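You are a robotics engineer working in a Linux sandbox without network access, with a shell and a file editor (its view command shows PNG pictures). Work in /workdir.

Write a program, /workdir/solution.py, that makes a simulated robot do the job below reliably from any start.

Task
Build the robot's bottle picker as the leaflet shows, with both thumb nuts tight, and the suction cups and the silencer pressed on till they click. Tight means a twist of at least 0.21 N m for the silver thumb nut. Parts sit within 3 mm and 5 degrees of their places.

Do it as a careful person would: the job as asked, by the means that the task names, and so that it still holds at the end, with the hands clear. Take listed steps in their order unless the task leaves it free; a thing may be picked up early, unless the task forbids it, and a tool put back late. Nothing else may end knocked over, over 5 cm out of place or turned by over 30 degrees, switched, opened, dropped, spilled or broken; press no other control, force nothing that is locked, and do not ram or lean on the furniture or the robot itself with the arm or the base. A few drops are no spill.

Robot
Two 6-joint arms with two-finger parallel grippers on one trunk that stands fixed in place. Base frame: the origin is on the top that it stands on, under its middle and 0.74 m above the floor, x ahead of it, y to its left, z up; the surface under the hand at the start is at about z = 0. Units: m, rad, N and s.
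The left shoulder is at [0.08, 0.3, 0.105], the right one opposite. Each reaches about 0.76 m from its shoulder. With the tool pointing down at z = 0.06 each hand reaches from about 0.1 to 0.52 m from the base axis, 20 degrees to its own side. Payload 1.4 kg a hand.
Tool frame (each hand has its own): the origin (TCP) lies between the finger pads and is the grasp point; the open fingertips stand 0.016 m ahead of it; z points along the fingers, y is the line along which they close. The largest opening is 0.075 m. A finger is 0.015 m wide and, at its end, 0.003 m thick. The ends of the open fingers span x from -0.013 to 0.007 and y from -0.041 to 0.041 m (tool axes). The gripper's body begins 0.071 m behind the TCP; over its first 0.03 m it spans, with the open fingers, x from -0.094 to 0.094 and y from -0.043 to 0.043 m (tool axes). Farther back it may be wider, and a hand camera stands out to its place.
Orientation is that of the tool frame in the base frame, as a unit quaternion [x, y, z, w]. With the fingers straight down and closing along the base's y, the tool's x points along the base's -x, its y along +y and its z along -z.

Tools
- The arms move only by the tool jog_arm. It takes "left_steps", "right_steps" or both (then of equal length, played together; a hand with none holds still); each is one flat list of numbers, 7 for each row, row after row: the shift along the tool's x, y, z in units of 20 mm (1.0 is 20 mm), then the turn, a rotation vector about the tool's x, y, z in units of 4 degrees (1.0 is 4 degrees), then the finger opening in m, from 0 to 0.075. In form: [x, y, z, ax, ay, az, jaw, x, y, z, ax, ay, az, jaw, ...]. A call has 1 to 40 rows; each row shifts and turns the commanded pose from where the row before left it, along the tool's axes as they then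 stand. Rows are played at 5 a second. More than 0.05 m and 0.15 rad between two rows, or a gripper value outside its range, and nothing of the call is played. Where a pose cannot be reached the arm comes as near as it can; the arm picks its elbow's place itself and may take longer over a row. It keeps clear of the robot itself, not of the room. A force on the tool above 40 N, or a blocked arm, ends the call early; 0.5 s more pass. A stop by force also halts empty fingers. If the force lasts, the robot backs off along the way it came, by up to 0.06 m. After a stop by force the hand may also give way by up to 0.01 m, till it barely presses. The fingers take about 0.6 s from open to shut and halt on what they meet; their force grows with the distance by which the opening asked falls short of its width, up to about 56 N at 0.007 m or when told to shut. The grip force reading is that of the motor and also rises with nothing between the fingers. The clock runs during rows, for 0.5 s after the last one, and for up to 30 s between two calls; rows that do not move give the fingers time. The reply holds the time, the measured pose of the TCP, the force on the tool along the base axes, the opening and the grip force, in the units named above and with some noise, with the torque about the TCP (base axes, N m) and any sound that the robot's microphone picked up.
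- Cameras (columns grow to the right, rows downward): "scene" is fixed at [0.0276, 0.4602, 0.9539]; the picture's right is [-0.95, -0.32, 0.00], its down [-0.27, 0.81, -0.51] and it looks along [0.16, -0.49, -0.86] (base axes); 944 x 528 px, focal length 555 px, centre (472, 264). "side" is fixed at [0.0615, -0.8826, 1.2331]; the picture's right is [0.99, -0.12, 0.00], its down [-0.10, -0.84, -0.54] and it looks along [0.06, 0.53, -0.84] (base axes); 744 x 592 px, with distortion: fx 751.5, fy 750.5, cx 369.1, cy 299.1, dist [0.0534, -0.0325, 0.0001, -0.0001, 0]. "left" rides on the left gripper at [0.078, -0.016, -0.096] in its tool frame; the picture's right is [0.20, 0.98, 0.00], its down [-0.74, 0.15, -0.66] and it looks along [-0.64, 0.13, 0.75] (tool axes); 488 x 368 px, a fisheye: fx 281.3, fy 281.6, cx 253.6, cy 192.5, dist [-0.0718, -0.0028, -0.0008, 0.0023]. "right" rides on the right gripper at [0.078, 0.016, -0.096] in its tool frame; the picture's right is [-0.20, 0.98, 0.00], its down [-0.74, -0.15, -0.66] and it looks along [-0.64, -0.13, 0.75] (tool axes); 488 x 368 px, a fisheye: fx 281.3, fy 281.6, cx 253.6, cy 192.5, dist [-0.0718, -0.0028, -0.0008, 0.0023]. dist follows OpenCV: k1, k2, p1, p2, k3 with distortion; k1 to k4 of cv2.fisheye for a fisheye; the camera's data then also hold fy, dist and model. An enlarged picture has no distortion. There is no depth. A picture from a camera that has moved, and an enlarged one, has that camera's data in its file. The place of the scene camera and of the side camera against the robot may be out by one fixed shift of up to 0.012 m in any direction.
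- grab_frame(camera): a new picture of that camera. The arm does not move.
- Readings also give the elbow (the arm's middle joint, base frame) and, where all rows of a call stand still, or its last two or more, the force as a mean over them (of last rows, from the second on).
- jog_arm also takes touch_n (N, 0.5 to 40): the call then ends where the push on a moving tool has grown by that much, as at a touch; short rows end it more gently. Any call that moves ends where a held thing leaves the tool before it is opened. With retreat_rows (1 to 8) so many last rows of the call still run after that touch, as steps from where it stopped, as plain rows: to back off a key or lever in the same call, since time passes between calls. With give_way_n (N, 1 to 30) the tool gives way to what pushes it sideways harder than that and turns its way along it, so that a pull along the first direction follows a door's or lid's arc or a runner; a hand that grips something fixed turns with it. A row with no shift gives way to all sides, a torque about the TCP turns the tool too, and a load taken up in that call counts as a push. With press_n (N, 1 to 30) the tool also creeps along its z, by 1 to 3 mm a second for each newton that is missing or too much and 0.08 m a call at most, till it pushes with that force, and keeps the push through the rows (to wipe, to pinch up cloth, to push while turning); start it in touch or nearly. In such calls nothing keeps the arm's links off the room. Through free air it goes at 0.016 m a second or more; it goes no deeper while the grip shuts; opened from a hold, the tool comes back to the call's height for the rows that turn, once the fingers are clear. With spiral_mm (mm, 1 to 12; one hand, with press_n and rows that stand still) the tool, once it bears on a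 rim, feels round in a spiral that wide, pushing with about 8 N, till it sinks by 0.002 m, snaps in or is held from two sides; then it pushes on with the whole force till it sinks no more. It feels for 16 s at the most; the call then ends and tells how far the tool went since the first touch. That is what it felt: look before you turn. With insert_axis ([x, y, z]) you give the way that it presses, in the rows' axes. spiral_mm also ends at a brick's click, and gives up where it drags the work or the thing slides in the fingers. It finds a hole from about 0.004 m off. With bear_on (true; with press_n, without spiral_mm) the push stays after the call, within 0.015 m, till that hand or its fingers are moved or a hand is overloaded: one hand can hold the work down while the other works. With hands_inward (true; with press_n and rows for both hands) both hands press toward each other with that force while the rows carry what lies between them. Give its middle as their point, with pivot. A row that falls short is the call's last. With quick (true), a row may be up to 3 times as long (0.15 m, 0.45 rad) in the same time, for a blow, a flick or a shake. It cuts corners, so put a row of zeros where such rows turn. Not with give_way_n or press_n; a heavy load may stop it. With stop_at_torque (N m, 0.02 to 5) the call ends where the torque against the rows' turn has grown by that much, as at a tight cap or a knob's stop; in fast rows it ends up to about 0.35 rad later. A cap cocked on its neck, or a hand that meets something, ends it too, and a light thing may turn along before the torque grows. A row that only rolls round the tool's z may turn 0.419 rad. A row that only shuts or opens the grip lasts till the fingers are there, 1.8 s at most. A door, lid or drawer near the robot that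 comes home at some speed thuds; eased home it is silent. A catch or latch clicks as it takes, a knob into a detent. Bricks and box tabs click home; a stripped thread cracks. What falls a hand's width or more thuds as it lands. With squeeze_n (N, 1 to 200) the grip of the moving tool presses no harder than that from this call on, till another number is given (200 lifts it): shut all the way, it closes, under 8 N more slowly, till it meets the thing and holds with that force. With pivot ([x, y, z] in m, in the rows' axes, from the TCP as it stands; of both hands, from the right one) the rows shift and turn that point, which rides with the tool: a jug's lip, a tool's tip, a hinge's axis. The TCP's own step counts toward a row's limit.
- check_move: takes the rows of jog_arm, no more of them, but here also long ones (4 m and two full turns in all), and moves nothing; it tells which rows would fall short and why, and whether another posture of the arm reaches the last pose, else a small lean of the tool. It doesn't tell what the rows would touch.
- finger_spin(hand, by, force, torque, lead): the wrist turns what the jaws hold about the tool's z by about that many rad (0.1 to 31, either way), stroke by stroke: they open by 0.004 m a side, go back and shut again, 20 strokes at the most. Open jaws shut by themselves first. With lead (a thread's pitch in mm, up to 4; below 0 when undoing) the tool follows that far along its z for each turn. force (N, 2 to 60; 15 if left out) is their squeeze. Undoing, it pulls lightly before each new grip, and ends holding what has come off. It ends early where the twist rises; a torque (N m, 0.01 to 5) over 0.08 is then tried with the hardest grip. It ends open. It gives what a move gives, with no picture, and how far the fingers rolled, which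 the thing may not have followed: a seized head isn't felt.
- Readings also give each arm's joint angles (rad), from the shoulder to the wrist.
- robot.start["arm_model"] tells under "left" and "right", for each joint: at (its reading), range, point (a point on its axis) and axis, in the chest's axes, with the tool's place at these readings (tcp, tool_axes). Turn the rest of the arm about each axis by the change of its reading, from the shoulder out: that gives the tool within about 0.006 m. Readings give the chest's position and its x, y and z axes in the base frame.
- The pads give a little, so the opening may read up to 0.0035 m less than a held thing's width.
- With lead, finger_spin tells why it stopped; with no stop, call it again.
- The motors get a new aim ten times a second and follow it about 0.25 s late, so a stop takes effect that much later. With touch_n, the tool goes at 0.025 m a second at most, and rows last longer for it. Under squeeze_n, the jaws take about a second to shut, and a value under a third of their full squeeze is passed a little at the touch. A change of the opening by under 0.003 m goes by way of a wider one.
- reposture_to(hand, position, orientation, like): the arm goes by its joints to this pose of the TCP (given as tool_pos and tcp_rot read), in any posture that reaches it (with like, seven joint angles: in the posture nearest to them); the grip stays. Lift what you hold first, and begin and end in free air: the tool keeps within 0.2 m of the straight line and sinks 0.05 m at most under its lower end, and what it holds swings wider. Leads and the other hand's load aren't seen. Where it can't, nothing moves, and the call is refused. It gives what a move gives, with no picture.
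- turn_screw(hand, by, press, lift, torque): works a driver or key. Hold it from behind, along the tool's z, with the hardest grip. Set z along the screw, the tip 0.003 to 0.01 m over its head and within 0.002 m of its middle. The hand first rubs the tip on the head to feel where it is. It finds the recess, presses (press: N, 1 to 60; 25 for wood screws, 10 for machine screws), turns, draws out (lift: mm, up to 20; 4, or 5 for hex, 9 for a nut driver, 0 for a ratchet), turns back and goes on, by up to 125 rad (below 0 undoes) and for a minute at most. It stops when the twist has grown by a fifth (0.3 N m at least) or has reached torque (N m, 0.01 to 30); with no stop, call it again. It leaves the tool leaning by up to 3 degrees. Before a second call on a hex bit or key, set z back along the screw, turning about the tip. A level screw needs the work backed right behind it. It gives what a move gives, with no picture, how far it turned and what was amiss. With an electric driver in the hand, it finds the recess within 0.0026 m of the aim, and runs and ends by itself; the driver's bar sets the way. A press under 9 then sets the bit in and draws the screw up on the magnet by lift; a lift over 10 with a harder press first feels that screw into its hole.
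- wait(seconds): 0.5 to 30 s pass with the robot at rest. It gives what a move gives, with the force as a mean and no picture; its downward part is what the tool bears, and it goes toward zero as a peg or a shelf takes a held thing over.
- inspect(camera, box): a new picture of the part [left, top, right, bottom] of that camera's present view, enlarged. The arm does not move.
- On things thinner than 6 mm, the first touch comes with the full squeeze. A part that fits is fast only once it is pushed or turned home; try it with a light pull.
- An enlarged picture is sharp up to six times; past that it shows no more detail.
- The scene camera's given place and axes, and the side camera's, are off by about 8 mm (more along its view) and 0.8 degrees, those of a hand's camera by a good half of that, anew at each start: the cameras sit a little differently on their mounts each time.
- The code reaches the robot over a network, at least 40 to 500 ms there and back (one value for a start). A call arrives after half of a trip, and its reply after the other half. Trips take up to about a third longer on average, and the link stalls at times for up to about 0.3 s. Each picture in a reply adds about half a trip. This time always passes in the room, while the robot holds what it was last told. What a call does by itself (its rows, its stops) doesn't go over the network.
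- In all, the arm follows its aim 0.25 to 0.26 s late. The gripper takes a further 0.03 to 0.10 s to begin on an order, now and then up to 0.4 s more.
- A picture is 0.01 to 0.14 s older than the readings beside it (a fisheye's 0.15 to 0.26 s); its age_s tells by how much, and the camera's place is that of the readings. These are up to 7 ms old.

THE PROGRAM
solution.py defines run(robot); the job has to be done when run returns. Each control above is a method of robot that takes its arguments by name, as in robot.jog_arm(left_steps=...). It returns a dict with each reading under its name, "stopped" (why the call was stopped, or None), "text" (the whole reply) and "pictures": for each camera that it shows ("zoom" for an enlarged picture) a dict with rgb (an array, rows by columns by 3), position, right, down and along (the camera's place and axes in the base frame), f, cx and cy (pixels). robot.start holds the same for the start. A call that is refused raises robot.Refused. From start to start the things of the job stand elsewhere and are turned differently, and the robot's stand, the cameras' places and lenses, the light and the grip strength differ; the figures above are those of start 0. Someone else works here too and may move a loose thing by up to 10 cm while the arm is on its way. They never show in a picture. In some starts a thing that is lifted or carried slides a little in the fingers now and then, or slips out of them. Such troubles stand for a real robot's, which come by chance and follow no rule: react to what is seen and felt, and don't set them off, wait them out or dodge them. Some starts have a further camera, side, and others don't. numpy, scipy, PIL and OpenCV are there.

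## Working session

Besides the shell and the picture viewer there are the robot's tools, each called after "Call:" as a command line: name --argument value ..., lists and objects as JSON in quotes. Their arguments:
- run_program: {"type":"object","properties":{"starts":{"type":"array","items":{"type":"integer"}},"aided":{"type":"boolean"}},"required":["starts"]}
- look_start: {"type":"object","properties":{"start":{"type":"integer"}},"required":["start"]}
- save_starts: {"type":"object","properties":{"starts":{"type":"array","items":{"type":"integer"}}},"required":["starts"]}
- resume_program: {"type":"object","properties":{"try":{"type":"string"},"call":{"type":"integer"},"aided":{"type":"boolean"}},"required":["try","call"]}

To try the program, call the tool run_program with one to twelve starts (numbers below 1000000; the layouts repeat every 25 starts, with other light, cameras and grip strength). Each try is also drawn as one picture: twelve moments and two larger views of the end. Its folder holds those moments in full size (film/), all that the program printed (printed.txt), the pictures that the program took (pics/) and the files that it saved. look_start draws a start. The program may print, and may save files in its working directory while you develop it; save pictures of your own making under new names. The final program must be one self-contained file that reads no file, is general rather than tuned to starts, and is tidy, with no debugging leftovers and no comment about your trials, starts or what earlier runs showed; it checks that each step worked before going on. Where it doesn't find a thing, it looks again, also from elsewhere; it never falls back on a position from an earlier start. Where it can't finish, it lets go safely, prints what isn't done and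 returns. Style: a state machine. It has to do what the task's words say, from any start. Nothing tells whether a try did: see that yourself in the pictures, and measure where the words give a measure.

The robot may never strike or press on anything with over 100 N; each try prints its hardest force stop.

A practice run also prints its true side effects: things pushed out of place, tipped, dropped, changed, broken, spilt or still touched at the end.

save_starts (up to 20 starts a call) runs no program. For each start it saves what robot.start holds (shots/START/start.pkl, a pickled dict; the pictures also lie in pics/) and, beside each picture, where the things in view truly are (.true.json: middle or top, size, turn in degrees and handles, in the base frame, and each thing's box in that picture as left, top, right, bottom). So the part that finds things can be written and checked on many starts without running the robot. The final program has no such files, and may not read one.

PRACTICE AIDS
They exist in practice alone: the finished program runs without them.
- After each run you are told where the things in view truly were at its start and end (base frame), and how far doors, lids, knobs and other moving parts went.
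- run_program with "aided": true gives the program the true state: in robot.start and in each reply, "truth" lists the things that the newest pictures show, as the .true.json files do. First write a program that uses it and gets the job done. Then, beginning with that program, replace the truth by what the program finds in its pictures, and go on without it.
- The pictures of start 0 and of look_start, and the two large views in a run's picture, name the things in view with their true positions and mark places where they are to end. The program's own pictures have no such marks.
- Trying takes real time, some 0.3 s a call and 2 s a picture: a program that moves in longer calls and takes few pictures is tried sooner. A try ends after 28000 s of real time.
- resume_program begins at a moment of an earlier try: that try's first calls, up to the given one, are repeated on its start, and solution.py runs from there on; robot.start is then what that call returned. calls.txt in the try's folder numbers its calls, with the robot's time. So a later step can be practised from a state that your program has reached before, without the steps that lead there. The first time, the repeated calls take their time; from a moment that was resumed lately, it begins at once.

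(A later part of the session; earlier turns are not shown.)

```bash
cd /workdir; cat src/g_job.py
```

```text
# --------------------------------------------------------------------------------- pressing and screwing

HUNT = np.array([(0, 0), (0, 0), (1.4, 0), (0, 1.4), (0, -1.4), (-1.4, 0)]) * MM
CLICK_FORCE = 22
LEAST_TWIST, GOOD_TWIST = 0.24, 0.36
THREAD_LEAD, NUT_TRAVEL = 1.25 * MM / (2 * np.pi), 7 * MM
OPEN_TO_TURN = NUT.grip.width + 0.012


def lower_into(hand, site):
    """Lowers the held part. Where it lands on the rim, it is lifted and tried a little aside. Tells whether it is in."""
    def height():
        return (hand.T @ hand.hold - site.T)[2, 3]

    centred = shift(*(site.T - hand.T @ hand.hold)[:3, 3]) @ hand.T
    for attempt, (x, y) in enumerate(HUNT):
        if attempt:
            hand.move(shift(z=site.entry + 0.003 - height()) @ hand.goal, step=0.008, rest=2)
            hand.settle(shift(x, y, site.entry + 0.003) @ centred, 0.6 * MM, 3)
        hand.feel(shift(z=(site.T - hand.goal @ hand.hold)[2, 3]) @ hand.goal, beyond=0.003, enough=site.caught)
        if hand.link.clicked or height() < site.caught:
            return True
        if height() > site.entry + 0.003:
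            break
    return False


def press_on(hand, most):
    """Presses the held part down, a little harder at a time, till it clicks.

    A light push is kept till the fingers open, so that the arm does not prise the part off again.
    """
    idle = hand.read("force")[2]
    for _ in range(14):
        if hand.link.clicked or hand.read("force")[2] - idle > most:
            break
        hand.move(shift(z=-0.002) @ hand.goal, rest=3)
        dbg("press", hand.T[2, 3] / MM, hand.read("force")[2] - idle)
    excess = (hand.T - hand.goal)[2, 3] - 0.004
    if excess > 0.001:
        hand.move(shift(z=excess) @ hand.goal, step=0.001, rest=5)


class Wrench:
    """A hand that holds a nut on its stud and turns it."""

    def __init__(self, hand, site, solids):
        self.hand, self.site, self.solids = hand, site, solids
        self.axis, self.run_down = (hand.T @ hand.hold)[:3, 3], 0.0

    def room(self, way):
        """The angle by which it can turn that way."""
        angle, T = 0.0, shift(z=0.002) @ self.hand.goal
        while abs(angle) < 3.6 and rate(self.hand, turned(T, rot_z(angle + 0.1 * way), self.axis), OPEN_TO_TURN,
                                        self.solids, 0):
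            angle += 0.1 * way
        return angle - 0.1 * way

    def turn(self, angle, sink=0.0, press=0.0, **options):
        """Turns about the stud, sinking as it goes, and by `press` more in the middle of the turn."""
        start, count = self.hand.goal, int(abs(angle) / 0.13) + 1
        return self.hand.move(*[shift(z=-sink * t - press * np.sin(np.pi * t)) @ turned(start, rot_z(angle * t), self.axis)
                                for t in np.arange(1, count + 1) / count], **options)

    def stroke(self):
        """Runs the nut down as far as the wrist goes. Tells whether it still runs free."""
        angle = self.room(-1)
        self.run_down -= angle
        return not self.turn(angle, -angle * THREAD_LEAD, 2 * MM, stop_at_torque=0.25)

    def tighten(self, torque):
        """Turns on in small steps till the twist stays above a torque. Returns the twist that it got to."""
        hand, twists = self.hand, []
        while len(twists) < 24 and self.room(-1) < 0 and sum(twists[-3:]) < 3 * torque:
            self.turn(-0.025, rest=2)
            twists.append(hand.read("ft_torque")[2])
        dbg("tighten", torque, twists)
        self.turn(rot_log(hand.T @ inverse(hand.goal))[2], rest=1)
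        return sum(twists[-3:]) / 3

    def regrip(self):
        """Opens, turns back and shuts again. Tells whether it has the nut, with room for a stroke."""
        hand, self.axis = self.hand, self.site.T[:3, 3]
        hand.move(jaw=OPEN_TO_TURN, rest=2)
        self.turn(self.room(1))
        position = self.axis + (NUT.grip.z + NUT.grip.ahead + 0.7 * MM) * UP
        hand.settle(pose(swing(hand.T[:3, 2], -UP) @ hand.T[:3, :3], position), 1.5 * MM, 1)
        hand.move(jaw=0, rest=2)
        return abs(hand.opening - NUT.grip.width) < 5 * MM and self.room(-1) < -0.6


# ----------------------------------------------------------------------------------- the state machine

MOST_TROUBLES, MOST_FUMBLES, MOST_SECONDS = 30, 3, 4000


class Job:
    """Each state is a method that returns the name of the next state, or raises Trouble."""

    def __init__(self, robot):
        self.link, self.world = Link(robot), World()
        self.hands, self.hand, self.overview = [], None, None
        self.plan = self.part = self.site = None
        self.lost_at, self.searches, self.troubles = [], 0, 0

    def run(self, state="find_fixture"):
        while state:
            dbg("STATE", state, self.hand and self.hand.name, self.link.reading["t"])
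            snapshot(self, state)
            try:
                state = getattr(self, state)()
            except Trouble as trouble:
                print(f"{state}: {trouble}")
                dbg("TROUBLE", trouble)
                self.troubles += 1
                state = "recover" if self.troubles < MOST_TROUBLES else "finish"

    # Getting to know the cell

    def find_fixture(self):
        world, pictures = self.world, self.link.robot.start["pictures"]
        cameras = [camera for camera in ("scene", "side") if camera in pictures]
        for attempt, camera in enumerate(cameras * 3):
            view = View(pictures[camera]) if attempt < len(cameras) else self.link.picture(camera)
            fit = find_cell(view, world.landmarks)
            if fit.count > 200 and fit.support > 0.45:
                leaflet, fit = find_large(view, LEAFLET, LEAFLET_REST, 0.25)
                if fit.count > 70:
                    break
        else:
            print("The manifold bar or its leaflet is not to be seen.")
            return "finish"
        world.leaflet.put(leaflet)
        base = levelled(view.T @ inverse(view.given))
        self.overview = camera, view.T
        self.hands = left, right = [Hand(self.link, name, base) for name in ("left", "right")]
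        left.other, right.other = right, left
        world.add_robot(left.model.foot, right.model.foot)
        return "calibrate"

    def calibrate(self):
        for hand in self.hands:
            if len(hand.model.sightings) < 5:
                calibrate(self.world, self.use(hand))
        self.world.add_robot(*(hand.model.foot for hand in self.hands))
        dbg("feet", [untwist(hand.model.foot) / MM for hand in self.hands])
        return "search"

    def search(self):
        """Looks over the table, first where a part was last known, till all parts are found."""
        world, dismissed = self.world, [] if self.searches else list(self.lost_at)
        if self.searches == 2:
            world.parts = [part for part in world.parts if part not in world.loose(SMALL_PARTS)]
        places = TABLE.top(0.02, 0.03) + 0.008 * UP
        interest = np.exp(-norm((places - (self.lost_at or [0])[-1])[:, :2]) / 0.15) + 0.02
        posts = [post for hand in self.hands for post in lookouts(world, hand, places, 7 * self.searches)]
        for _ in range(min(24, len(posts))):
            if world.missing():
                k = np.argmax([interest[seen].sum() * (2 if hand is self.hand else 1) for hand, _, seen in posts])
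                hand, T, seen = posts.pop(k)
                travel(world, self.use(hand), T, jaw=0.012)
                observe(world, hand, 0.5 if self.searches else 0.8, dismissed)
                interest[seen] *= 0.1
        dbg("parts", [(p.shape.name[-4:], (p.middle / MM).astype(int).tolist()) for p in world.loose(SMALL_PARTS)])
        self.searches = self.searches + 1 if world.missing() else 0
        return "choose"

    # Deciding

    def choose(self):
        world, sites, self.plan = self.world, self.world.open_sites(), None
        if not sites or self.troubles >= MOST_TROUBLES or self.link.reading["t"] > MOST_SECONDS:
            return "finish"
        for hand in self.hands:
            if hand.held:
                self.use(hand)
                if hand.fumbles >= MOST_FUMBLES:
                    return "lay_down" if hand.fumbles < 2 * MOST_FUMBLES else "put_down"
                self.plan = next(filter(None, (route(world, hand, hand.held, hand.hold) for route in ROUTES)), None)
                return self.plan.state if self.plan else "lay_down"
        parts = world.loose([sites[0].shape])
        if world.missing() and not (parts and self.searches):
            return "search" if self.searches < 3 else "finish"
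        self.plan = next_grasp(world, self.hands, parts, self.hand)
        if not self.plan:
            for hand in self.hands:
                hand.failed_poses = hand.failed_poses[-1:]
            self.forget(*parts)
            raise Trouble(f"no hand can take the {sites[0].shape.name} as it lies")
        dbg("grasp", self.plan.hand.name, self.plan.cost, self.plan.part.middle / MM, self.plan.hand.model.angles(self.plan.T))
        return "fetch"

    # Handling parts

    def fetch(self):
        """Looks at the chosen part from close above, and takes it if it still is as the plan has it."""
        world, (_, hand, part, T, grip) = self.world, self.plan
        travel(world, self.use(hand), shift(z=part.top + 0.03 - T[2, 3]) @ T, jaw=grip.opening)
        shape, before = part.shape, part.T
        if not look_at(world, hand, part):
            self.plan = None
            self.forget(part)
            raise Trouble(f"the {shape.name} is not where it was")
        T = followed(self.plan, before)
        part.tries += 1
        if T is None or part.shape is not shape:
            self.troubles += part.tries > 4
            return "choose"
        hand.move(*straight_up(hand, T, part.top + OVER)[-1:], step=0.015, rest=2)
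        hand.resync(1)
        if hand.feel(T) > 4 * MM:
            raise Trouble(f"the fingers met something on their way down to the {shape.name}")
        hand.settle(T, 1.2 * MM, 1)
        close_on(hand, part, part.T, grip)
        self.site = next((site for site in world.open_sites() if site.holds(part.T, site.entry - 2 * MM)), None)
        if self.site:
            return "screw" if shape is NUT else "seat"
        pull_clear(world, hand)
        return "choose"

    def set_down(self):
        """Stands the held part on the table, to be taken anew."""
        T = self.carry(self.plan.T, self.plan.aim, 0.018)
        if T is not None:
            if self.hand.feel(T, beyond=0.008, touch=4) > 0.014:
                raise Trouble("something is in the way on the table")
            self.let_go(levelled(self.hand.T @ self.hand.hold))
        return "choose"

    def lay_down(self):
        """Puts the held part on a free spot, however it sits in the fingers."""
        hand, part = self.hand, self.hand.held
        self.plan = route_to_free_spot(self.world, hand, part, hand.hold)
        if not self.plan:
            raise Trouble(f"there is no room to put the {part.shape.name} down")
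        travel(self.world, hand, shift(z=0.03) @ self.plan.T)
        return self.put_down()

    def put_down(self):
        """Lowers the held part onto whatever is below it."""
        hand = self.hand
        hand.feel(shift(z=-apply(hand.goal, hand.points())[:, 2].min()) @ hand.goal, beyond=0.008, touch=4)
        self.troubles += 1
        self.let_go(hand.T @ hand.hold)
        return "choose"

    def hand_over(self):
        """One hand holds the part up, the other takes it by its top."""
        world, giver, taker, part = self.world, self.hand, self.hand.other, self.hand.held
        shape, before = part.shape, giver.hold
        travel(world, giver, self.plan.T)
        if not measure_hold(giver, giver.look(apply(giver.T @ giver.hold, UP * shape.height / 2), 0.11)):
            raise Trouble(f"the {shape.name} is not seen in the fingers")
        if norm(apply(before, shape.points) - apply(giver.hold, shape.points)).max() > 0.008:
            return "choose"
        P = giver.T @ giver.hold
        T = P @ self.plan.aim
        travel(world, taker, T @ shift(z=-STAND_OFF), jaw=shape.grip.width + 0.03)
        try:
            for search, back in ((0.025, 0.036), (0.005, 0.032)):
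                align_on(taker, shape, P, search)
                taker.settle(T @ shift(z=-back), MM, 2)
            taker.move(jaw=shape.grip.opening, rest=2)
            if taker.feel(T, T[:3, 2]) > 4 * MM:
                raise Trouble("the hands met too early")
            taker.settle(T, MM, 2)
            close_on(taker, part, P, shape.grip)
        except Trouble:
            taker.move(T @ shift(z=-STAND_OFF), step=0.012)
            raise
        giver.held = None
        giver.move(jaw=giver.opening + shape.grip.slack, rest=3)
        giver.move(giver.goal @ shift(z=-STAND_OFF), step=0.012)
        return "choose"

    # Building

    def align(self):
        """Brings the held part just over its site."""
        self.site = site = self.plan.aim
        T = self.carry(self.plan.T, site.T, site.entry + 0.013)
        if T is None:
            return "choose"
        self.hand.settle(shift(z=site.entry + 0.004) @ T, (0.9 if site.shape is KEEPER else 0.6) * MM)
        return "seat"

    def seat(self):
        """Lowers the held part into its site, and presses it on where it has to click."""
        hand, site = self.hand, self.site
        self.link.clicked = self.link.popped = False
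        if not lower_into(hand, site):
            raise Trouble(f"the {site.name} does not go down")
        if site.shape is NUT and (hand.T @ hand.hold - site.T)[2, 3] < 2 * MM:
            hand.hold = hand.hold @ pose(rot_x(np.pi), UP * NUT.height)
            hand.move(shift(z=0.02) @ hand.goal, step=0.008)
            raise Trouble(f"the {site.name} slides down its stud: it is upside down")
        if site.shape is NUT:
            return "screw"
        if site.shape in (CUP, SILENCER):
            press_on(hand, CLICK_FORCE / 2 if site.fast else CLICK_FORCE)
            site.fast = self.link.clicked or site.fast and not self.link.popped
            if not site.fast:
                raise Trouble(f"the {site.name} did not click")
        self.let_go(site.T)
        return "check"

    def screw(self):
        """Runs the nut down its stud stroke by stroke and draws it tight."""
        hand, site = self.hand, self.site
        wrench, friction, twist_wanted = Wrench(hand, site, self.world.solids()), [0.05], GOOD_TWIST
        while wrench.run_down < 2 * NUT_TRAVEL / THREAD_LEAD:
            if wrench.stroke():
                friction.append(hand.read("ft_torque")[2])
                dbg("stroke", (hand.T - site.T)[:3, 3] / MM, hand.read("force"), hand.read("ft_torque"))
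            else:
                reached = wrench.tighten(twist_wanted + np.median(friction)) - np.median(friction)
                if reached >= twist_wanted:
                    print(f"The {site.name} is tight at {reached:.2f} N m.")
                    site.fast = True
                    break
                twist_wanted = max(LEAST_TWIST, twist_wanted - 0.03)
            if not wrench.regrip():
                break
        self.let_go(site.T)
        return "check"

    def check(self):
        """Looks whether the part that was just left sits in its site."""
        world, hand, site, part = self.world, self.hand, self.site, self.part
        for turn in (0.0, 0.7, -1.4):
            T = ease(hand, turned(hand.goal, rot_z(turn)))
            if turn and T is not None:
                with contextlib.suppress(Trouble):
                    travel(world, hand, T)
            seen = look_at_site(world, hand, site, part)
            if seen is not None:
                part.put(seen)
                if site.holds(seen, 3 * MM):
                    break
        if part.T is site.T and not site.fast:
            self.forget(part)
            raise Trouble(f"the {site.name} is not seen in its place")
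        if not site.holds(part.T, 3 * MM) or not (site.fast or site.shape in (STEM, KEEPER)):
            site.fast = False
            raise Trouble(f"the {site.name} is not home")
        part.put(site.T)
        site.part, part.state = part, "fitted"
        if self.link.popped:
            world.reopen(site)
            raise Trouble(f"the {site.name} or its neighbour was heard to come loose")
        return "choose"

    def recover(self):
        """Notes the pose at which a step went wrong, and finds out what the hands still hold."""
        world, plan, self.plan = self.world, self.plan, None
        if plan:
            self.hand.failed_poses.append(plan.T)
        for hand in self.hands:
            hand.halt()
        for hand in self.hands:
            if hand.held:
                hand.fumbles += 1
                hand.move(jaw=0, rest=3, watch=False)
            if hand.held and hand.opening < EMPTY:
                P, self.hand = hand.T @ hand.hold, hand
                self.site = next((site for site in world.open_sites() if norm((P - site.T)[:2, 3]) < 0.015), None)
                self.let_go(self.site.T if self.site else P)
                if self.site:
                    return "check"
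                self.forget(self.part)
        return "choose" if all(len(hand.model.sightings) >= 3 for hand in self.hands) else "calibrate"

    def finish(self):
        """Puts down whatever is still held, takes the hands clear and reports."""
        for hand in sorted(self.hands, key=lambda hand: hand is not self.hand):
            self.hand = hand
            for release in (self.lay_down, self.put_down):
                if hand.held:
                    with contextlib.suppress(Trouble):
                        release()
            with contextlib.suppress(Trouble):
                park(self.world, hand)
        undone = [site.name for site in self.world.sites if not site.part]
        print("Not done: " + "; ".join(undone) if undone else "The bottle picker is built.")

    # Steps that several states share

    def use(self, hand):
        """Makes a hand the busy one, and takes the other out of its way."""
        self.hand = hand
        park(self.world, hand.other)
        return hand

    def forget(self, *parts):
        """Gives up what was believed about parts, so that they are looked for."""
        for part in parts:
            if part.shape is KEEPER:
                for hand in self.hands:
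                    park(self.world, hand)
                view = self.link.picture(self.overview[0])
                view.T = self.overview[1]
                part.put(max((find_large(view, KEEPER, shift(z=z) @ levelled(part.T), 0.15) for z in (0, 0.012, 0.05)),
                             key=lambda result: result[1].count)[0])
            else:
                self.world.parts.remove(part)
                self.lost_at.append(part.middle)
                self.searches = 0

    def carry(self, planned, place, height):
        """Brings the held part over a place and looks at both.

        Returns the tool pose that puts it there, or None if it has shifted so far that the plan is void.
        """
        world, hand, shape = self.world, self.hand, self.hand.held.shape
        travel(world, hand, shift(z=height) @ planned)
        middle = apply(hand.T @ hand.hold, UP * shape.height * 0.3)
        if not measure_hold(hand, sight(world, hand) if shape is KEEPER else sight(world, hand, middle, 0.12)):
            self.lay_down()
            raise Trouble(f"the {shape.name} was not seen in the fingers")
        P = hand.T @ hand.hold
        rotation = rot_z(0 if P[0, 0] > 0 else np.pi) if shape is KEEPER else levelled(P)[:3, :3]
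        T = pose(rotation, place[:3, 3]) @ inverse(hand.hold)
        change = untwist(inverse(planned) @ T)
        return T if norm(change[:3]) < 5 * DEG and norm(change[3:]) < 6 * MM else None

    def let_go(self, P):
        """Leaves the held part at pose P and lifts the fingers clear of it."""
        hand, self.part = self.hand, self.hand.held
        hand.held, self.part.state = None, "loose"
        self.part.put(P)
        hand.move(jaw=max(hand.opening + 2 * MM, self.part.shape.grip.width) + OPEN_TO_LEAVE, rest=3)
        hand.move(*straight_up(hand, hand.goal, self.part.top + OVER + 5 * MM), step=0.015, rest=2)


def run(robot):
    Job(robot).run()
```

```bash
cd /workdir; cat src/a_base.py src/d_hand.py
```

```text
"""Builds the bottle picker: stems, keeper plate, thumb nuts, silencer, suction cups.

Lengths are in metres unless a table is scaled by MM. Poses are 4x4 matrices in the cell frame: its
origin lies on the table under the middle of the manifold bar, x points to the leaflet, z up.
"""
import contextlib
import itertools
import re
from collections import namedtuple

import cv2
import numpy as np
from scipy.optimize import least_squares
from scipy.spatial import ConvexHull
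from scipy.spatial.transform import Rotation

MM = 1e-3
DEG = np.pi / 180
UP = np.array([0.0, 0.0, 1.0])


# ------------------------------------------------------------------------------------------ geometry

def rot_x(a):
    c, s = np.cos(a), np.sin(a)
    return np.array([[1, 0, 0], [0, c, -s], [0, s, c]])


def rot_y(a):
    c, s = np.cos(a), np.sin(a)
    return np.array([[c, 0, s], [0, 1, 0], [-s, 0, c]])


def rot_z(a):
    c, s = np.cos(a), np.sin(a)
    return np.array([[c, -s, 0], [s, c, 0], [0, 0, 1]])


def rot_exp(vector):
    return cv2.Rodrigues(np.asarray(vector, float))[0]


def rot_log(matrix):
    return Rotation.from_matrix(matrix[:3, :3]).as_rotvec()


def norm(v):
    return np.linalg.norm(v, axis=-1)


def unit(v):
    return v / (norm(v)[..., None] + 1e-12)


def angle_between(a, b):
    return np.arctan2(norm(np.cross(a, b)), np.dot(a, b))


def swing(a, b):
    """The smallest rotation that takes direction a to direction b."""
    axis = np.cross(a, b)
    if norm(axis) < 1e-9:
        axis = np.cross(a, [0.6, 0.8, 0.0])
    return rot_exp(unit(axis) * angle_between(a, b))


def pose(rotation=np.eye(3), position=(0, 0, 0)):
    T = np.eye(4)
    T[:3, :3], T[:3, 3] = rotation, position
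    return T


def shift(x=0.0, y=0.0, z=0.0):
    return pose(position=(x, y, z))


def twist(x):
    """Pose from a rotation vector followed by a shift."""
    return pose(rot_exp(x[:3]), x[3:6])


def untwist(T):
    return np.r_[rot_log(T), T[:3, 3]]


def inverse(T):
    return pose(T[:3, :3].T, -T[:3, :3].T @ T[:3, 3])


def apply(T, points):
    return np.asarray(points) @ T[:3, :3].T + T[:3, 3]


def turned(T, rotation, about=None):
    """T rotated in the outer frame about a point, by default its own origin."""
    about = T[:3, 3] if about is None else about
    return pose(rotation, about - rotation @ about) @ T


def levelled(T):
    """T set upright on the table."""
    return pose(swing(T[:3, 2], UP) @ T[:3, :3], T[:3, 3] * (1, 1, 0))


def blend(A, B, t):
    turn = rot_log(A[:3, :3].T @ B[:3, :3])
    return pose(A[:3, :3] @ rot_exp(turn * t), A[:3, 3] + t * (B[:3, 3] - A[:3, 3]))


def level_grid(xs, ys, spacing, z=0.0):
    return np.stack(np.meshgrid(np.arange(*xs, spacing), np.arange(*ys, spacing), z), -1).reshape(-1, 3)


class Solid:
    """A convex body, used for lines of sight and for clearances."""

    def __init__(self, corners, planes=None):
        self.corners = np.asarray(corners, float)
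        if planes is None:
            planes = np.unique(ConvexHull(self.corners).equations.round(7), axis=0)
        self.planes = planes
        self.centre, self.low, self.high = self.corners.mean(0), self.corners.min(0), self.corners.max(0)
        self.radius = norm(self.corners - self.centre).max()

    def at(self, T):
        normals = self.planes[:, :3] @ T[:3, :3].T
        return Solid(apply(T, self.corners), np.c_[normals, self.planes[:, 3] - normals @ T[:3, 3]])

    def distance(self, points):
        return (points @ self.planes[:, :3].T + self.planes[:, 3]).max(-1)

    def top(self, spacing, inset=0.0):
        """A grid of points on the top of its bounding box."""
        return level_grid(*zip(self.low[:2] + inset, self.high[:2] - inset), spacing, self.high[2])

    def hides(self, points, eye):
        outside = points @ self.planes[:, :3].T + self.planes[:, 3]
        rate = (eye - points) @ self.planes[:, :3].T + 1e-12
        crossing = -outside / rate
        enter = np.where(rate < 0, crossing, 0).max(-1)
        leave = np.where(rate > 0, crossing, 1).min(-1)
        return leave > np.maximum(enter, 0) + 1e-4


def box(xs, ys, zs):
    return Solid(np.array(list(itertools.product(xs, ys, zs))) * MM)


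def rims(a, b, radius):
    """Points round both ends of a cylinder."""
    a, b = np.asarray(a, float), np.asarray(b, float)
    turns = np.arange(12) * np.pi / 6
    ring = radius * np.c_[np.cos(turns), np.sin(turns), 0 * turns] @ swing(UP, b - a).T
    return np.vstack([a + ring, b + ring])


def rod(a, b, radius):
    return Solid(rims(a, b, radius))


def lattice(xs, ys, zs, spacing):
    """Points on the faces of a box given in mm."""
    axes = [np.linspace(a, b, int((b - a) / spacing) + 2) for a, b in (xs, ys, zs)]
    points = np.array(list(itertools.product(*axes)))
    return points[((points == points.min(0)) | (points == points.max(0))).any(1)] * MM


def hidden(points, eye, solids):
    """Which points the solids hide from the eye."""
    out = np.zeros(len(points), bool)
    if len(points):
        rays = unit(points - eye)
        for solid in solids:
            to = solid.centre - eye
            near = to @ to - np.maximum(rays @ to, 0) ** 2 < solid.radius ** 2
            if near.any():
                out[near] |= solid.hides(points[near], eye)
    return out


def clearance(points, solids):
    """The distance, up to 0.03, from points to the nearest solid."""
    gap, bounds = 0.03, np.maximum([solid.low for solid in solids] - points.max(0),
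                                   points.min(0) - [solid.high for solid in solids]).max(1)
    for k in np.argsort(bounds):
        if bounds[k] < max(gap, 0):
            gap = min(gap, solids[k].distance(points).min())
    return gap
# ---------------------------------------------------------------------------------------------- arms
# Joint angles are base yaw, shoulder, elbow, wrist pitch, wrist tilt and roll; all zero with the upper
# arm upright, the forearm level and the fingers down.

FINGERS_DOWN = np.diag([-1.0, 1.0, -1.0])
LINKS = np.array([(20, 0, 0), (0, 0, 264), (245, 0, 60), (0, 0, -74), (0, 0, 0), (-44, 0, -166.3)]) * MM
JOINTS = ((rot_z, 2), (rot_y, 1), (rot_y, 1), (rot_y, 1), (rot_x, 0), (rot_z, 2))
JOINT_LOW = np.array([-2.55, -1.52, -1.05, -3.09, -1.52, -2.05])
JOINT_HIGH = np.array([2.55, 2.05, 1.47, -0.035, 1.52, 2.05])
LINK_WEIGHTS = np.array([0, 8, 9, 7, 0, 8])
WIDE_OPEN, EMPTY = 0.075, 0.004
GUARDED_FOOT, SAFE_ROOM = box((-40, 40), (-105, 105), (-105, -40)), 0.017


class Trouble(Exception):
    """A step did not work out."""


def tool_pose(position, yaw=0.0, lean=0.0):
    """Fingers down with the camera behind; a positive lean tips them forward, away from the camera."""
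    return pose(rot_z(yaw) @ rot_y(-lean) @ FINGERS_DOWN, position)


def arm_chain(angles):
    """The tool pose, the joint positions (and the TCP) and the joint axes, from the shoulder's base."""
    R, points, axes = np.eye(3), [np.zeros(3)], []
    for (rotation, axis), link, angle in zip(JOINTS, LINKS, angles):
        axes.append(R[:, axis])
        R = R @ rotation(angle)
        points.append(points[-1] + R @ link)
    return pose(R @ FINGERS_DOWN, points[-1]), np.array(points), np.array(axes)


def arm_angles(T):
    """Inverse of arm_chain. A pose that is too far away gives an elbow beyond its limit."""
    R = T[:3, :3] @ FINGERS_DOWN
    wrist = T[:3, 3] - R @ LINKS[5]
    yaw = np.arctan2(wrist[1], wrist[0])
    M = rot_z(-yaw) @ R
    pitch = np.arctan2(M[0, 2], M[2, 2])
    out = np.hypot(wrist[0], wrist[1]) - LINKS[0, 0] - LINKS[3, 2] * np.sin(pitch)
    high = wrist[2] - LINKS[3, 2] * np.cos(pitch)
    span, upper, fore = np.hypot(out, high), LINKS[1, 2], np.hypot(LINKS[2, 0], LINKS[2, 2])
    at_shoulder = np.arccos(min(1, (upper ** 2 + span ** 2 - fore ** 2) / (2 * upper * span)))
    at_elbow = np.arccos(min(1, max(-1, (upper ** 2 + fore ** 2 - span ** 2) / (2 * upper * fore))))
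    shoulder = np.arctan2(out, high) - at_shoulder
    elbow = np.pi - at_elbow - np.arctan2(LINKS[2, 0], LINKS[2, 2])
    return np.array([yaw, shoulder, elbow, pitch - shoulder - elbow,
                     np.arctan2(-M[1, 2], np.hypot(M[1, 0], M[1, 1])), np.arctan2(M[1, 0], M[1, 1])])


def gravity_torques(angles):
    _, points, axes = arm_chain(angles)
    moments = np.cumsum((LINK_WEIGHTS[:, None] * (points[:-1] + points[1:]) / 2)[::-1], 0)[::-1]
    levers = moments - np.cumsum(LINK_WEIGHTS[::-1])[::-1, None] * points[:-1]
    return levers[:, 0] * axes[:, 1] - levers[:, 1] * axes[:, 0]


class ArmModel:
    """Maps an arm's readings to where its hand truly is, learnt from what its camera sees.

    Parameters: joint offsets (6), twist of the base (6), twist of the camera mount (6), joint sag (6).
    At its home angles the TCP is where it is read, which gives the place of the arm's real `foot`.
    """
    SIGMA = np.r_[0.02, 0.02, 0.03, 0.07, 0.05, 0.05, 0.012, 0.012, 0.02, 0.02, 0.02, 0.01,
                  [0.007] * 3, [0.006] * 3, 1e-6, 0.001, 0.002, 0.005, 0.005, 1e-6]
    SAG = np.array([0, 0.0008, 0.0025, 0.009, 0.004, 0])

    def __init__(self, base, mount, home):
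        self.first_base, self.first_mount, self.home, self.foot = base, mount, home, base
        self.sightings, self.mount_sightings = [], []
        self.spread = np.diag(self.SIGMA)
        self.use(np.zeros(len(self.SIGMA)))

    def use(self, x):
        self.x, self.offsets, self.sag = x, x[:6], self.SAG + x[18:]
        self.base, self.mount = self.first_base @ twist(x[6:12]), self.first_mount @ twist(x[12:18])

    def true_angles(self, angles):
        return angles + self.offsets + self.sag * gravity_torques(angles)

    def tool(self, angles):
        return self.base @ arm_chain(self.true_angles(angles))[0]

    def angles(self, T):
        true = arm_angles(inverse(self.base) @ T)
        return true - self.offsets - self.sag * gravity_torques(true - self.offsets)

    def margin(self, T):
        """How far the tightest joint is from its limit at a pose, both as read and in truth."""
        angles = np.array([arm_angles(inverse(self.base) @ T) - self.offsets, arm_angles(inverse(self.foot) @ T)])
        return min((angles - JOINT_LOW).min(), (JOINT_HIGH - angles).min())

    @staticmethod
    def weights(information, turn, move):
        covariance = np.linalg.inv(information + np.eye(6)) + np.diag([turn ** 2] * 3 + [move ** 2] * 3)
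        return np.linalg.cholesky(np.linalg.inv(covariance)).T

    def add_sighting(self, angles, camera, information):
        self.sightings.append((angles, gravity_torques(angles), inverse(camera),
                               self.weights(information, 0.002, 0.5 * MM)))

    def add_mount(self, mount, information):
        self.mount_sightings.append((inverse(mount), self.weights(information, 0.002, 0.3 * MM)))

    def misfits(self):
        return [weights @ untwist(camera @ self.base @ arm_chain(angles + self.offsets + self.sag * load)[0]
                                  @ self.mount) for angles, load, camera, weights in self.sightings]

    def solve(self):
        def residuals(x):
            self.use(x)
            seen = [r / (1 + r @ r / 25) ** 0.35 for r in self.misfits()]
            mounts = [weights @ untwist(mount @ self.mount) for mount, weights in self.mount_sightings]
            return np.concatenate([x / self.SIGMA] + seen + mounts)

        solution = least_squares(residuals, self.x, x_scale=self.SIGMA, max_nfev=12, ftol=1e-3)
        self.spread = np.linalg.cholesky(np.linalg.inv(solution.jac.T @ solution.jac)).T
        self.use(solution.x)
        level = levelled(self.base)[:3, :3]
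        x, y, _ = self.tool(self.home)[:3, 3] - level @ arm_chain(self.home)[0][:3, 3]
        self.foot = pose(level, (x, y, self.first_base[2, 3]))

    def doubt(self, angles):
        """The likely error of the camera's direction and of its place at these readings."""
        x, camera, errors = self.x, inverse(self.tool(angles) @ self.mount), []
        for change in self.spread:
            self.use(x + 0.01 * change)
            errors.append(untwist(camera @ self.tool(angles) @ self.mount) / 0.01)
        self.use(x)
        errors = norm(np.transpose(errors))
        return errors[:3].max(), errors[3:].max()


class Hand:
    """One arm with its gripper and camera. All poses that it takes and gives are true ones."""

    def __init__(self, link, name, base):
        self.link, self.name = link, name
        self.side = 1 if name == "left" else -1
        joints = np.array(link.robot.start["arm_model"][name]["point"])
        self.root = shift(*(np.r_[joints[0, :2], joints[1, 2]] + link.reading["chest position"]).round(3))
        self.lens = View(link.robot.start["pictures"][name])
        self.model = ArmModel(base @ self.root, inverse(self.read_pose) @ self.lens.given, self.angles)
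        self.aim, self.jaw, self.trim = self.read_pose, WIDE_OPEN, np.eye(4)
        self.other, self.held, self.hold = None, None, None
        self.failed_poses, self.fumbles = [], 0

    def read(self, key):
        return np.array(self.link.reading[f"{self.name}_{key}"])

    @property
    def read_pose(self):
        return pose(Rotation.from_quat(self.read("tcp_rot")).as_matrix(), self.read("tool_pos"))

    @property
    def angles(self):
        return arm_angles(inverse(self.root) @ self.read_pose)

    @property
    def T(self):
        """The tool's pose: the arm model, trimmed by the last sight of the fixture from nearby."""
        return self.trim @ self.model.tool(self.angles)

    @property
    def goal(self):
        return self.trim @ self.model.tool(arm_angles(inverse(self.root) @ self.aim))

    @property
    def opening(self):
        return float(self.read("width"))

    @property
    def parking(self):
        yaw = self.side * 1.45
        return tool_pose(self.model.foot[:3, 3] * (1, 1, 0) + rot_z(yaw) @ (0.26, 0, 0.15), yaw)

    @property
    def parked(self):
        return norm((self.T - self.parking)[:3, 3]) < 0.04

    def as_read(self, T):
        """A true tool pose as the robot would read it."""
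        return self.root @ arm_chain(self.model.angles(inverse(self.trim) @ T))[0]

    def aims(self, path, step):
        """The poses, as the robot reads them, that lead from the present aim along a path in small steps."""
        aims = [self.aim]
        for T in path:
            start, goal = aims[-1], self.as_read(T)
            whole = untwist(inverse(start) @ goal)
            count = int(max(norm(whole[:3]) / 0.145, norm(whole[3:]) / step)) + 1
            aims += [blend(start, goal, (k + 1) / count) for k in range(count)]
        return aims

    def rows(self, aims, jaw):
        changes = [untwist(inverse(a) @ b) for a, b in zip(aims, aims[1:])]
        return {self.name + "_steps": [float(v) for x in changes for v in (*(x[3:] / 0.02), *(x[:3] / (4 * DEG)), jaw)]}

    def may_work_at(self, T, opening, rise):
        """Whether the robot lets the hand come down to a pose. Close to its own body, it is asked.

        The other arm does not count as long as it has yet to make way.
        """
        levels = [shift(z=rise * k) @ T for k in (1, 0.5, 0)]
        if all(self.elbow_room(P, gripper_points(opening)) > SAFE_ROOM + 0.012 for P in levels):
            return True
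        way = [self.root @ arm_chain(angles)[0] for angles in np.linspace(self.angles, self.model.angles(levels[0]), 5)]
        trials = [self.as_read(shift(*rot_z(a)[0] * 2 * MM) @ P) for P in levels for a in np.arange(4) * np.pi / 2]
        text = self.link.call("check_move", **self.rows([self.aim] + way + trials, opening))["text"]
        short = re.search(r"fall short: rows? ([\d, ]+)", text)
        return (not short or int(re.findall(r"\d+", short[1])[-1]) <= len(way)
                or "other arm" in text and not self.other.parked)

    def move(self, *path, jaw=None, step=0.03, rest=0, watch=True, **options):
        """Plays a path, then `rest` still rows. Returns why it was stopped, or an empty string."""
        self.jaw = self.jaw if jaw is None else float(np.clip(jaw, 0, WIDE_OPEN))
        aims, stopped = self.aims(path, step), ""
        aims += aims[-1:] * rest
        while len(aims) > 1 and not stopped:
            stopped, aims = self.play(aims[:41], options), aims[40:]
        if watch and self.held and ("left the tool" in stopped or self.opening < EMPTY):
            raise Trouble(f"the {self.held.shape.name} slipped out of the {self.name} hand")
        return stopped

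    def play(self, aims, options):
        """Sends one call's rows, and keeps track of the pose that the robot is told to hold after it."""
        reply = self.link.call("jog_arm", **self.rows(aims, self.jaw), **options)
        stopped, reached, self.aim = reply["stopped"] or "", self.read_pose, aims[-1]
        if "measured one" in stopped:
            self.aim = reached
        elif "row's line" in stopped:
            self.aim = min((blend(a, b, t) for a, b in zip(aims, aims[1:]) for t in np.linspace(0, 1, 13)),
                           key=lambda T: norm(untwist(inverse(reached) @ T) * (0.1, 0.1, 0.1, 1, 1, 1)))
        elif stopped or "out of reach" in reply["text"]:
            self.halt()
            return stopped or "out of reach"
        return stopped

    def halt(self):
        """Makes the pose that the hand has got to the one that it is told to hold."""
        self.aim = self.read_pose
        with contextlib.suppress(Trouble):
            self.link.call("reposture_to", hand=self.name, position=self.read("tool_pos").tolist(),
                           orientation=self.read("tcp_rot").tolist(), like=self.read("joint angles").tolist())

    def miss(self, T):
        """How far the tool, or the part in it, is from where a pose puts it; height counts less."""
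        points = apply(self.hold, self.held.shape.points) if self.held else np.zeros((1, 3))
        return norm((apply(self.T, points) - apply(T, points)) * (1, 1, 0.5)).max()

    def settle(self, T, tolerance, tries=4):
        """Closes in on a pose in free air, against the friction of the joints."""
        for _ in range(tries):
            if self.miss(T) > tolerance:
                self.aim = self.read_pose
                self.move(T, step=0.008, rest=2)
                dbg("settle", (self.T - T)[:3, 3] / MM, self.miss(T) / MM)

    def feel(self, T, direction=-UP, beyond=0.0, touch=6, enough=2.5 * MM):
        """Goes to a pose, or a little beyond it, till it touches. Returns by how much it stayed short."""
        short = np.inf
        for _ in range(5):
            stopped = self.move(shift(*direction * beyond) @ T, step=0.004, rest=1, touch_n=touch)
            before, short = short, (T - self.T)[:3, 3] @ direction
            dbg("feel", (self.T - T)[:3, 3] / MM, self.read("force"))
            if short < enough or short > before - 1.5 * MM:
                break
            if not stopped:
                self.resync(1)
        return short

    def resync(self, share=0.3):
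        """In free air the hand rests near its aim: draws the reckoned aim towards the reading."""
        self.aim = blend(self.aim, self.read_pose, share)

    def look(self, point=None, span=None):
        """A picture of the hand camera: the whole view, or `span` metres round a point enlarged."""
        self.lens.T = self.T @ self.model.mount
        view = self.link.picture(self.name, self.lens, point, span)
        view.T = self.lens.T
        return view

    def solids(self):
        """The gripper, as it hides things from its own camera."""
        T = self.T
        return [solid.at(T) for solid in gripper_solids(self.opening)]

    def limbs(self, T):
        """Upper arm, forearm, wrist and wrist motor at a tool pose: both ends and the radius of each."""
        _, points, axes = arm_chain(arm_angles(inverse(self.model.foot) @ T))
        shoulder, elbow, wrist, knuckle = apply(self.model.foot, points[1:5])
        across = self.model.foot[:3, :3] @ axes[4]
        return [(shoulder, elbow, 0.05), (elbow, wrist, 0.05), (wrist, knuckle, 0.045),
                (knuckle - 0.04 * across, knuckle + 0.09 * across, 0.038)]

    def body(self, T=None):
        """The whole arm, as it stands in the way of the other one."""
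        T = self.T if T is None else T
        solids = [solid.at(T) for solid in gripper_solids(self.opening) + BODY_SOLIDS]
        if self.held:
            solids += [solid.at(T @ self.hold) for solid in self.held.shape.solids]
        return solids + [rod(*limb) for limb in self.limbs(T)]

    def points(self):
        """Points on the gripper and on what it holds, in the tool frame."""
        points = gripper_points(self.opening)
        return np.vstack([points, apply(self.hold, self.held.shape.points)]) if self.held else points

    def skin(self, T, tool_points):
        """Points on the tool and on the wrist at a tool pose."""
        return np.vstack([apply(T, tool_points)] + [rims(*limb) for limb in self.limbs(T)[2:]])

    def elbow_room(self, T, tool_points):
        """About how far the tool stays from the feet and the upper arms, which the robot guards."""
        room = 0.03
        for hand in (self, self.other):
            local = inverse(hand.model.foot) @ T
            if norm(local[:2, 3]) < 0.27:
                shoulder, elbow = arm_chain(arm_angles(local) if hand is self else np.zeros(6))[1][1:3]
                points = apply(local, tool_points)
                along = np.clip((points - shoulder) @ (elbow - shoulder) / norm(elbow - shoulder) ** 2, 0, 1)
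                from_arm = norm(points - shoulder - along[:, None] * (elbow - shoulder)).min() - 0.043
                room = min(room, from_arm, GUARDED_FOOT.distance(points).min())
        return room

    def misgiving(self, T):
        """A cost for poses like those at which something has gone wrong."""
        changes = [untwist(inverse(T) @ failed) for failed in self.failed_poses if norm((T - failed)[:3, 3]) < 0.025]
        return sum(3.0 if norm(change[:3]) < 0.2 else 0.6 for change in changes)


class Link:
    """The connection to the robot. Keeps the newest readings, and notes when a part clicks on or pops off."""

    def __init__(self, robot):
        self.robot, self.reading = robot, robot.start
        self.clicked = self.popped = False

    def call(self, name, **arguments):
        try:
            reply = getattr(self.robot, name)(**arguments)
        except self.robot.Refused as refusal:
            raise Trouble(f"{name} was refused: {refusal}") from refusal
        if "left_tool_pos" in reply:
            self.reading = reply
        heard = " ".join(line for line in reply["text"].splitlines() if line.startswith("heard"))
        for sound in re.findall("snap|click|pop", heard):
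            self.clicked, self.popped = sound != "pop", sound == "pop"
        return reply

    def picture(self, camera, lens=None, point=None, span=None):
        if point is None:
            return View(self.call("grab_frame", camera=camera)["pictures"][camera])
        half = np.minimum(lens.scale(point) * span / 2, lens.size / 2 - 1)
        middle = np.clip(lens.pixels(point), half, lens.size - half)
        corners = [int(round(v)) for v in (*(middle - half), *(middle + half))]
        return View(self.call("inspect", camera=camera, box=corners)["pictures"]["zoom"])
```

```bash
cd /workdir; for s in 17 19 20; do echo "=== $s"; cat runs/022_start$s/printed.txt | head -20; grep -n -B14 -A3 "TROUBLE" runs/022_start$s/dbg.txt | cut -c1-170 | head -70; done; cat dev/seg.sh
```

```text
=== 17
seat: the cup stem at y = -125 mm does not go down
seat: the cup stem at y = -125 mm does not go down
seat: the cup stem at y = -125 mm does not go down
The thumb nut at y = -175 mm is tight at 0.37 N m.
The thumb nut at y = 175 mm is tight at 0.40 N m.
The bottle picker is built.
223-[193] settle [0.42 0.77 0.75] 1.03
224-[194] settle [-0.75 -0.1   0.44] 0.85
225-[195] settle [ 0.23 -0.81 -0.93] 1.03
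226-[196]    >> jog_arm {'touch_n': 6} ["stopped in row 4 (left hand): the force on the tool changed by as much as was asked; the commanded pose now lies on the row's lin
227-[196] feel [-1.38 -0.19  9.69] [-1.   1.2  0.2]
228-[197]    >> jog_arm {'touch_n': 6} ["stopped in row 3 (left hand): the force on the tool changed by as much as was asked; the commanded pose now lies on the row's lin
229-[197] feel [-0.48 -0.95  9.46] [-1.1  1.6 -0.9]
230-[199] settle [-0.34  0.79 -1.77] 1.54
231-[200] settle [ 0.33  0.67 -0.39] 0.85
232-[201] settle [ 0.83 -0.34  0.67] 1.09
233-[202]    >> jog_arm {'touch_n': 6} ["stopped in row 5 (left hand): the force on the tool changed by as much as was asked; the commanded pose now lies on the row's lin
234-[202] feel [-0.48  0.28  9.58] [ 0.8  0.9 -0.2]
235-[203]    >> jog_arm {'touch_n': 6} ["stopped in row 3 (left hand): the force on the tool changed by as much as was asked; the commanded pose now lies on the row's lin
236-[203] feel [-0.67 -0.9  10.12] [-1.3  0.5 -0.9]
237:[203] TROUBLE the cup stem at y = -125 mm does not go down
238-[203] STATE recover left 384.3
239-[206] STATE choose left 387.9
240-[206] STATE align left 387.9
--
271-[232] settle [0.2  0.25 1.86] 0.99
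272-[233] settle [ 0.11 -0.65  0.19] 0.68
273-[234] settle [ 0.11 -0.65  0.19] 0.68
274-[235]    >> jog_arm {'touch_n': 6} ["stopped in row 4 (left hand): the force on the tool changed by as much as was asked; the commanded pose now lies on the row's lin
275-[235] feel [-0.11  1.41  9.2 ] [-1.1  1.9 -0.9]
276-[236]    >> jog_arm {'touch_n': 6} ["stopped in row 3 (left hand): the force on the tool changed by as much as was asked; the commanded pose now lies on the row's lin
277-[236] feel [0.47 1.31 9.57] [-0.9  1.5  0.2]
278-[238] settle [-1.01  1.32 -2.83] 2.57
279-[239] settle [-0.76  0.67 -1.28] 1.29
280-[240] settle [-0.46 -1.02  0.27] 1.29
281-[241]    >> jog_arm {'touch_n': 6} ["stopped in row 5 (left hand): the force on the tool changed by as much as was asked; the commanded pose now lies on the row's lin
282-[241] feel [ 0.72 -0.4   8.61] [-1.1  0.3  0.3]
283-[242]    >> jog_arm {'touch_n': 6} ["stopped in row 3 (left hand): the force on the tool changed by as much as was asked; the commanded pose now lies on the row's lin
284-[242] feel [ 2.   -0.24  8.83] [-0.8  2.1  0. ]
285:[242] TROUBLE the cup stem at y = -125 mm does not go down
286-[242] STATE recover left 448.7
287-[245] STATE choose left 452.3
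288-[245] STATE align left 452.3
--
329-[277] settle [0.13 0.5  0.91] 0.72
330-[278] settle [ 0.03 -0.48  1.14] 0.79
331-[279] settle [-0.92  1.4  -3.4 ] 2.73
332-[280]    >> jog_arm {'touch_n': 6} ["stopped in row 3 (left hand): the force on the tool changed by as much as was asked; the commanded pose now lies on the row's lin
333-[280] feel [-1.43  1.41  9.15] [-1.   2.  -0.4]
334-[281]    >> jog_arm {'touch_n': 6} ["stopped in row 3 (left hand): the force on the tool changed by as much as was asked; the commanded pose now lies on the row's lin
335-[281] feel [-1.03  1.38  9.34] [-0.5  1.7 -0.2]
336-[283] settle [-0.32  0.19 -2.41] 1.4
337-[284] settle [-0.13  0.57  0.51] 0.73
338-[285] settle [ 0.65 -0.09  1.49] 1.1
339-[286]    >> jog_arm {'touch_n': 6} ["stopped in row 5 (left hand): the force on the tool changed by as much as was asked; the commanded pose now lies on the row's lin
340-[286] feel [-0.42  0.19  8.71] [-1.2  1.  -1. ]
341-[287]    >> jog_arm {'touch_n': 6} ["stopped in row 2 (left hand): the force on the tool changed by as much as was asked; the commanded pose now lies on the row's lin
342-[287] feel [-0.82 -0.19  8.9 ] [0.6 1.4 1.4]
343:[287] TROUBLE the cup stem at y = -125 mm does not go down
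344-[287] STATE recover left 534.5
345-[290] STATE choose left 538.1
346-[290] STATE lay_down left 538.1
=== 19
seat: the cup stem at y = -125 mm does not go down
The thumb nut at y = 175 mm is tight at 0.38 N m.
The thumb nut at y = -175 mm is tight at 0.41 N m.
The bottle picker is built.
109-[115]    >> jog_arm {'touch_n': 6} ["stopped in row 3 (right hand): the force on the tool changed by as much as was asked; the commanded pose now lies on the row's li
110-[115] feel [ 0.03  0.05 15.88] [-1.3  0.3 -0.5]
111-[117] settle [0.56 0.06 0.18] 0.57
112-[118]    >> jog_arm {'touch_n': 6} ["stopped in row 2 (right hand): the force on the tool changed by as much as was asked; the commanded pose now lies on the row's li
113-[118] feel [ 0.47 -0.03 15.88] [-1.5  0.7 -0.2]
114-[119]    >> jog_arm {'touch_n': 6} ["stopped in row 2 (right hand): the force on the tool changed by as much as was asked; the commanded pose now lies on the row's li
115-[119] feel [ 0.26 -0.23 15.98] [-1.7 -0.2  0. ]
116-[121] settle [-0.75 -0.13 -0.12] 0.77
117-[122] settle [-0.55 -0.33 -0.02] 0.64
118-[123] settle [ 0.45 -0.03 -0.31] 0.48
119-[124]    >> jog_arm {'touch_n': 6} ["stopped in row 2 (right hand): the force on the tool changed by as much as was asked; the commanded pose now lies on the row's li
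120-[124] feel [ 0.27 -0.02 15.89] [-0.9 -0.3 -0.5]
121-[125]    >> jog_arm {'touch_n': 6} ["stopped in row 2 (right hand): the force on the tool changed by as much as was asked; the commanded pose now lies on the row's li
122-[125] feel [ 0.18 -0.12 16.19] [-1.4 -0.2 -0.3]
123:[125] TROUBLE the cup stem at y = -125 mm does not go down
124-[125] STATE recover right 245.5
125-[128] STATE choose right 248.2
126-[128] STATE align right 248.2
=== 20
seat: the cup stem at y = -125 mm does not go down
seat: the cup stem at y = -125 mm does not go down
fetch: the cup stem is not where it was
The thumb nut at y = 175 mm is tight at 0.38 N m.
The thumb nut at y = -175 mm is tight at 0.40 N m.
The bottle picker is built.
159-[153] shut 13.0 [1.3 0.8 0.8]
160-[153] STATE choose left 346.6
161-[153] STATE align left 346.6
162-[156] sight left 165 0.9 [ 1.16  0.11 -3.69  0.62 -0.62 -0.95]
163-[156] hold cup stem [0.42 0.29] 0.42 [  2.79  -1.74 -11.98   1.6    3.37  -3.58]
164-[157] settle [ 0.93 -0.23  0.01] 0.99
165-[158] settle [1.33 0.37 0.03] 1.4
166-[159] settle [ 0.12  0.55 -0.39] 0.71
167-[160] settle [-1.09  0.23 -0.16] 1.15
168-[160] STATE seat left 364.8
169-[161]    >> jog_arm {'touch_n': 6} ["stopped in row 3 (left hand): the force on the tool changed by as much as was asked; the commanded pose now lies on the row's lin
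170-[161] feel [-1.18  1.81 16.21] [-1.1  0.7 -0.6]
171-[162]    >> jog_arm {'touch_n': 6} ["stopped in row 3 (left hand): the force on the tool changed by as much as was asked; the commanded pose now lies on the row's lin
172-[162] feel [-1.09  2.22 16.03] [-0.8  0.7 -0.8]
173:[162] TROUBLE the cup stem at y = -125 mm does not go down
174-[162] STATE recover left 367.7
175-[165] STATE choose left 371.5
176-[165] STATE align left 371.5
--
208-[192] settle [-0.14  0.91 -0.72] 1.12
209-[193] settle [-0.04  0.91 -0.72] 1.12
210-[194] settle [ 0.69 -1.99 -0.17] 2.29
211-[195]    >> jog_arm {'touch_n': 6} ["stopped in row 2 (left hand): the force on the tool changed by as much as was asked; the commanded pose now lies on the row's lin
212-[195] feel [ 0.2  -2.01 16.03] [ 0.3  0.8 -0.9]
213-[196]    >> jog_arm {'touch_n': 6} ["stopped in row 3 (left hand): the force on the tool changed by as much as was asked; the commanded pose now lies on the row's lin
214-[196] feel [-0.02 -1.21 15.88] [-0.7  0.7 -0.2]
215-[198] settle [ 0.56 -1.5  -0.62] 1.71
216-[199] settle [-0.81  0.29 -0.01] 0.96
217-[200] settle [-0.13 -1.2   0.99] 1.59
218-[201]    >> jog_arm {'touch_n': 6} ["stopped in row 3 (left hand): the force on the tool changed by as much as was asked; the commanded pose now lies on the row's lin
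219-[201] feel [-0.01 -0.02 14.56] [-0.1  0.7 -0.7]
220-[202]    >> jog_arm {'touch_n': 6} ["stopped in row 2 (left hand): the force on the tool changed by as much as was asked; the commanded pose now lies on the row's lin
221-[202] feel [-0.12  0.38 15.06] [-0.4  1.  -0.7]
222:[202] TROUBLE the cup stem at y = -125 mm does not go down
223-[202] STATE recover left 427.3
224-[205] STATE choose left 431.0
225-[205] STATE align left 431.0
--
227-[207] hold cup stem [0.38 0.28] 0.38 [ -1.58 184.09  -1.83  -1.15  -1.07  -5.79]
228-[207] STATE choose left 433.8
229-[207] STATE set_down left 433.8
230-[209] sight left 0 0.0 [0. 0. 0. 0. 0. 0.]
231-[209] hold cup stem [0.35 0.28] 0.35 [-1.28 -0.94 -1.58 -1.79  0.26  5.22]
232-[210]    >> jog_arm {'touch_n': 4} ["stopped in row 4 (left hand): the force on the tool changed by as much as was asked; the commanded pose now lies on the row's lin
233-[210] feel [0.34 1.51 5.72] [-0.4 -1.7  0.2]
234-[211]    >> jog_arm {'touch_n': 4} ["stopped in row 2 (left hand): the force on the tool changed by as much as was asked; the commanded pose now lies on the row's lin
235-[211] feel [0.03 1.61 5.62] [ 0.7 -0.3  1.8]
236-[213] STATE choose left 450.0
237-[213] grasp left 2.04 [-240.09  321.49   27.15] [ 1.4   0.24  0.35 -0.56  0.03 -0.09]
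238-[213] STATE fetch left 450.0
239-[216] track cup stem 0.04 [ 0.01 -0.01  0.  ] [-5.29 -5.88 -0.2 ]
240-[216] identify [-240.09  321.49   27.15] None
241:[216] TROUBLE the cup stem is not where it was
242-[216] STATE recover left 453.6
243-[218] STATE choose left 458.4
244-[218] STATE search left 458.4
#!/bin/bash
# seg.sh RUN from to
awk -v a=$2 -v b=$3 '{n=substr($1,2)+0} n>=a&&n<=b' /workdir/runs/$1/dbg.txt | sed 's/np.float64(\([-0-9.]*\))/\1/g; s/the commanded pose is now the measured one/CMD=MEAS/' | cut -c1-${4:-300}
```

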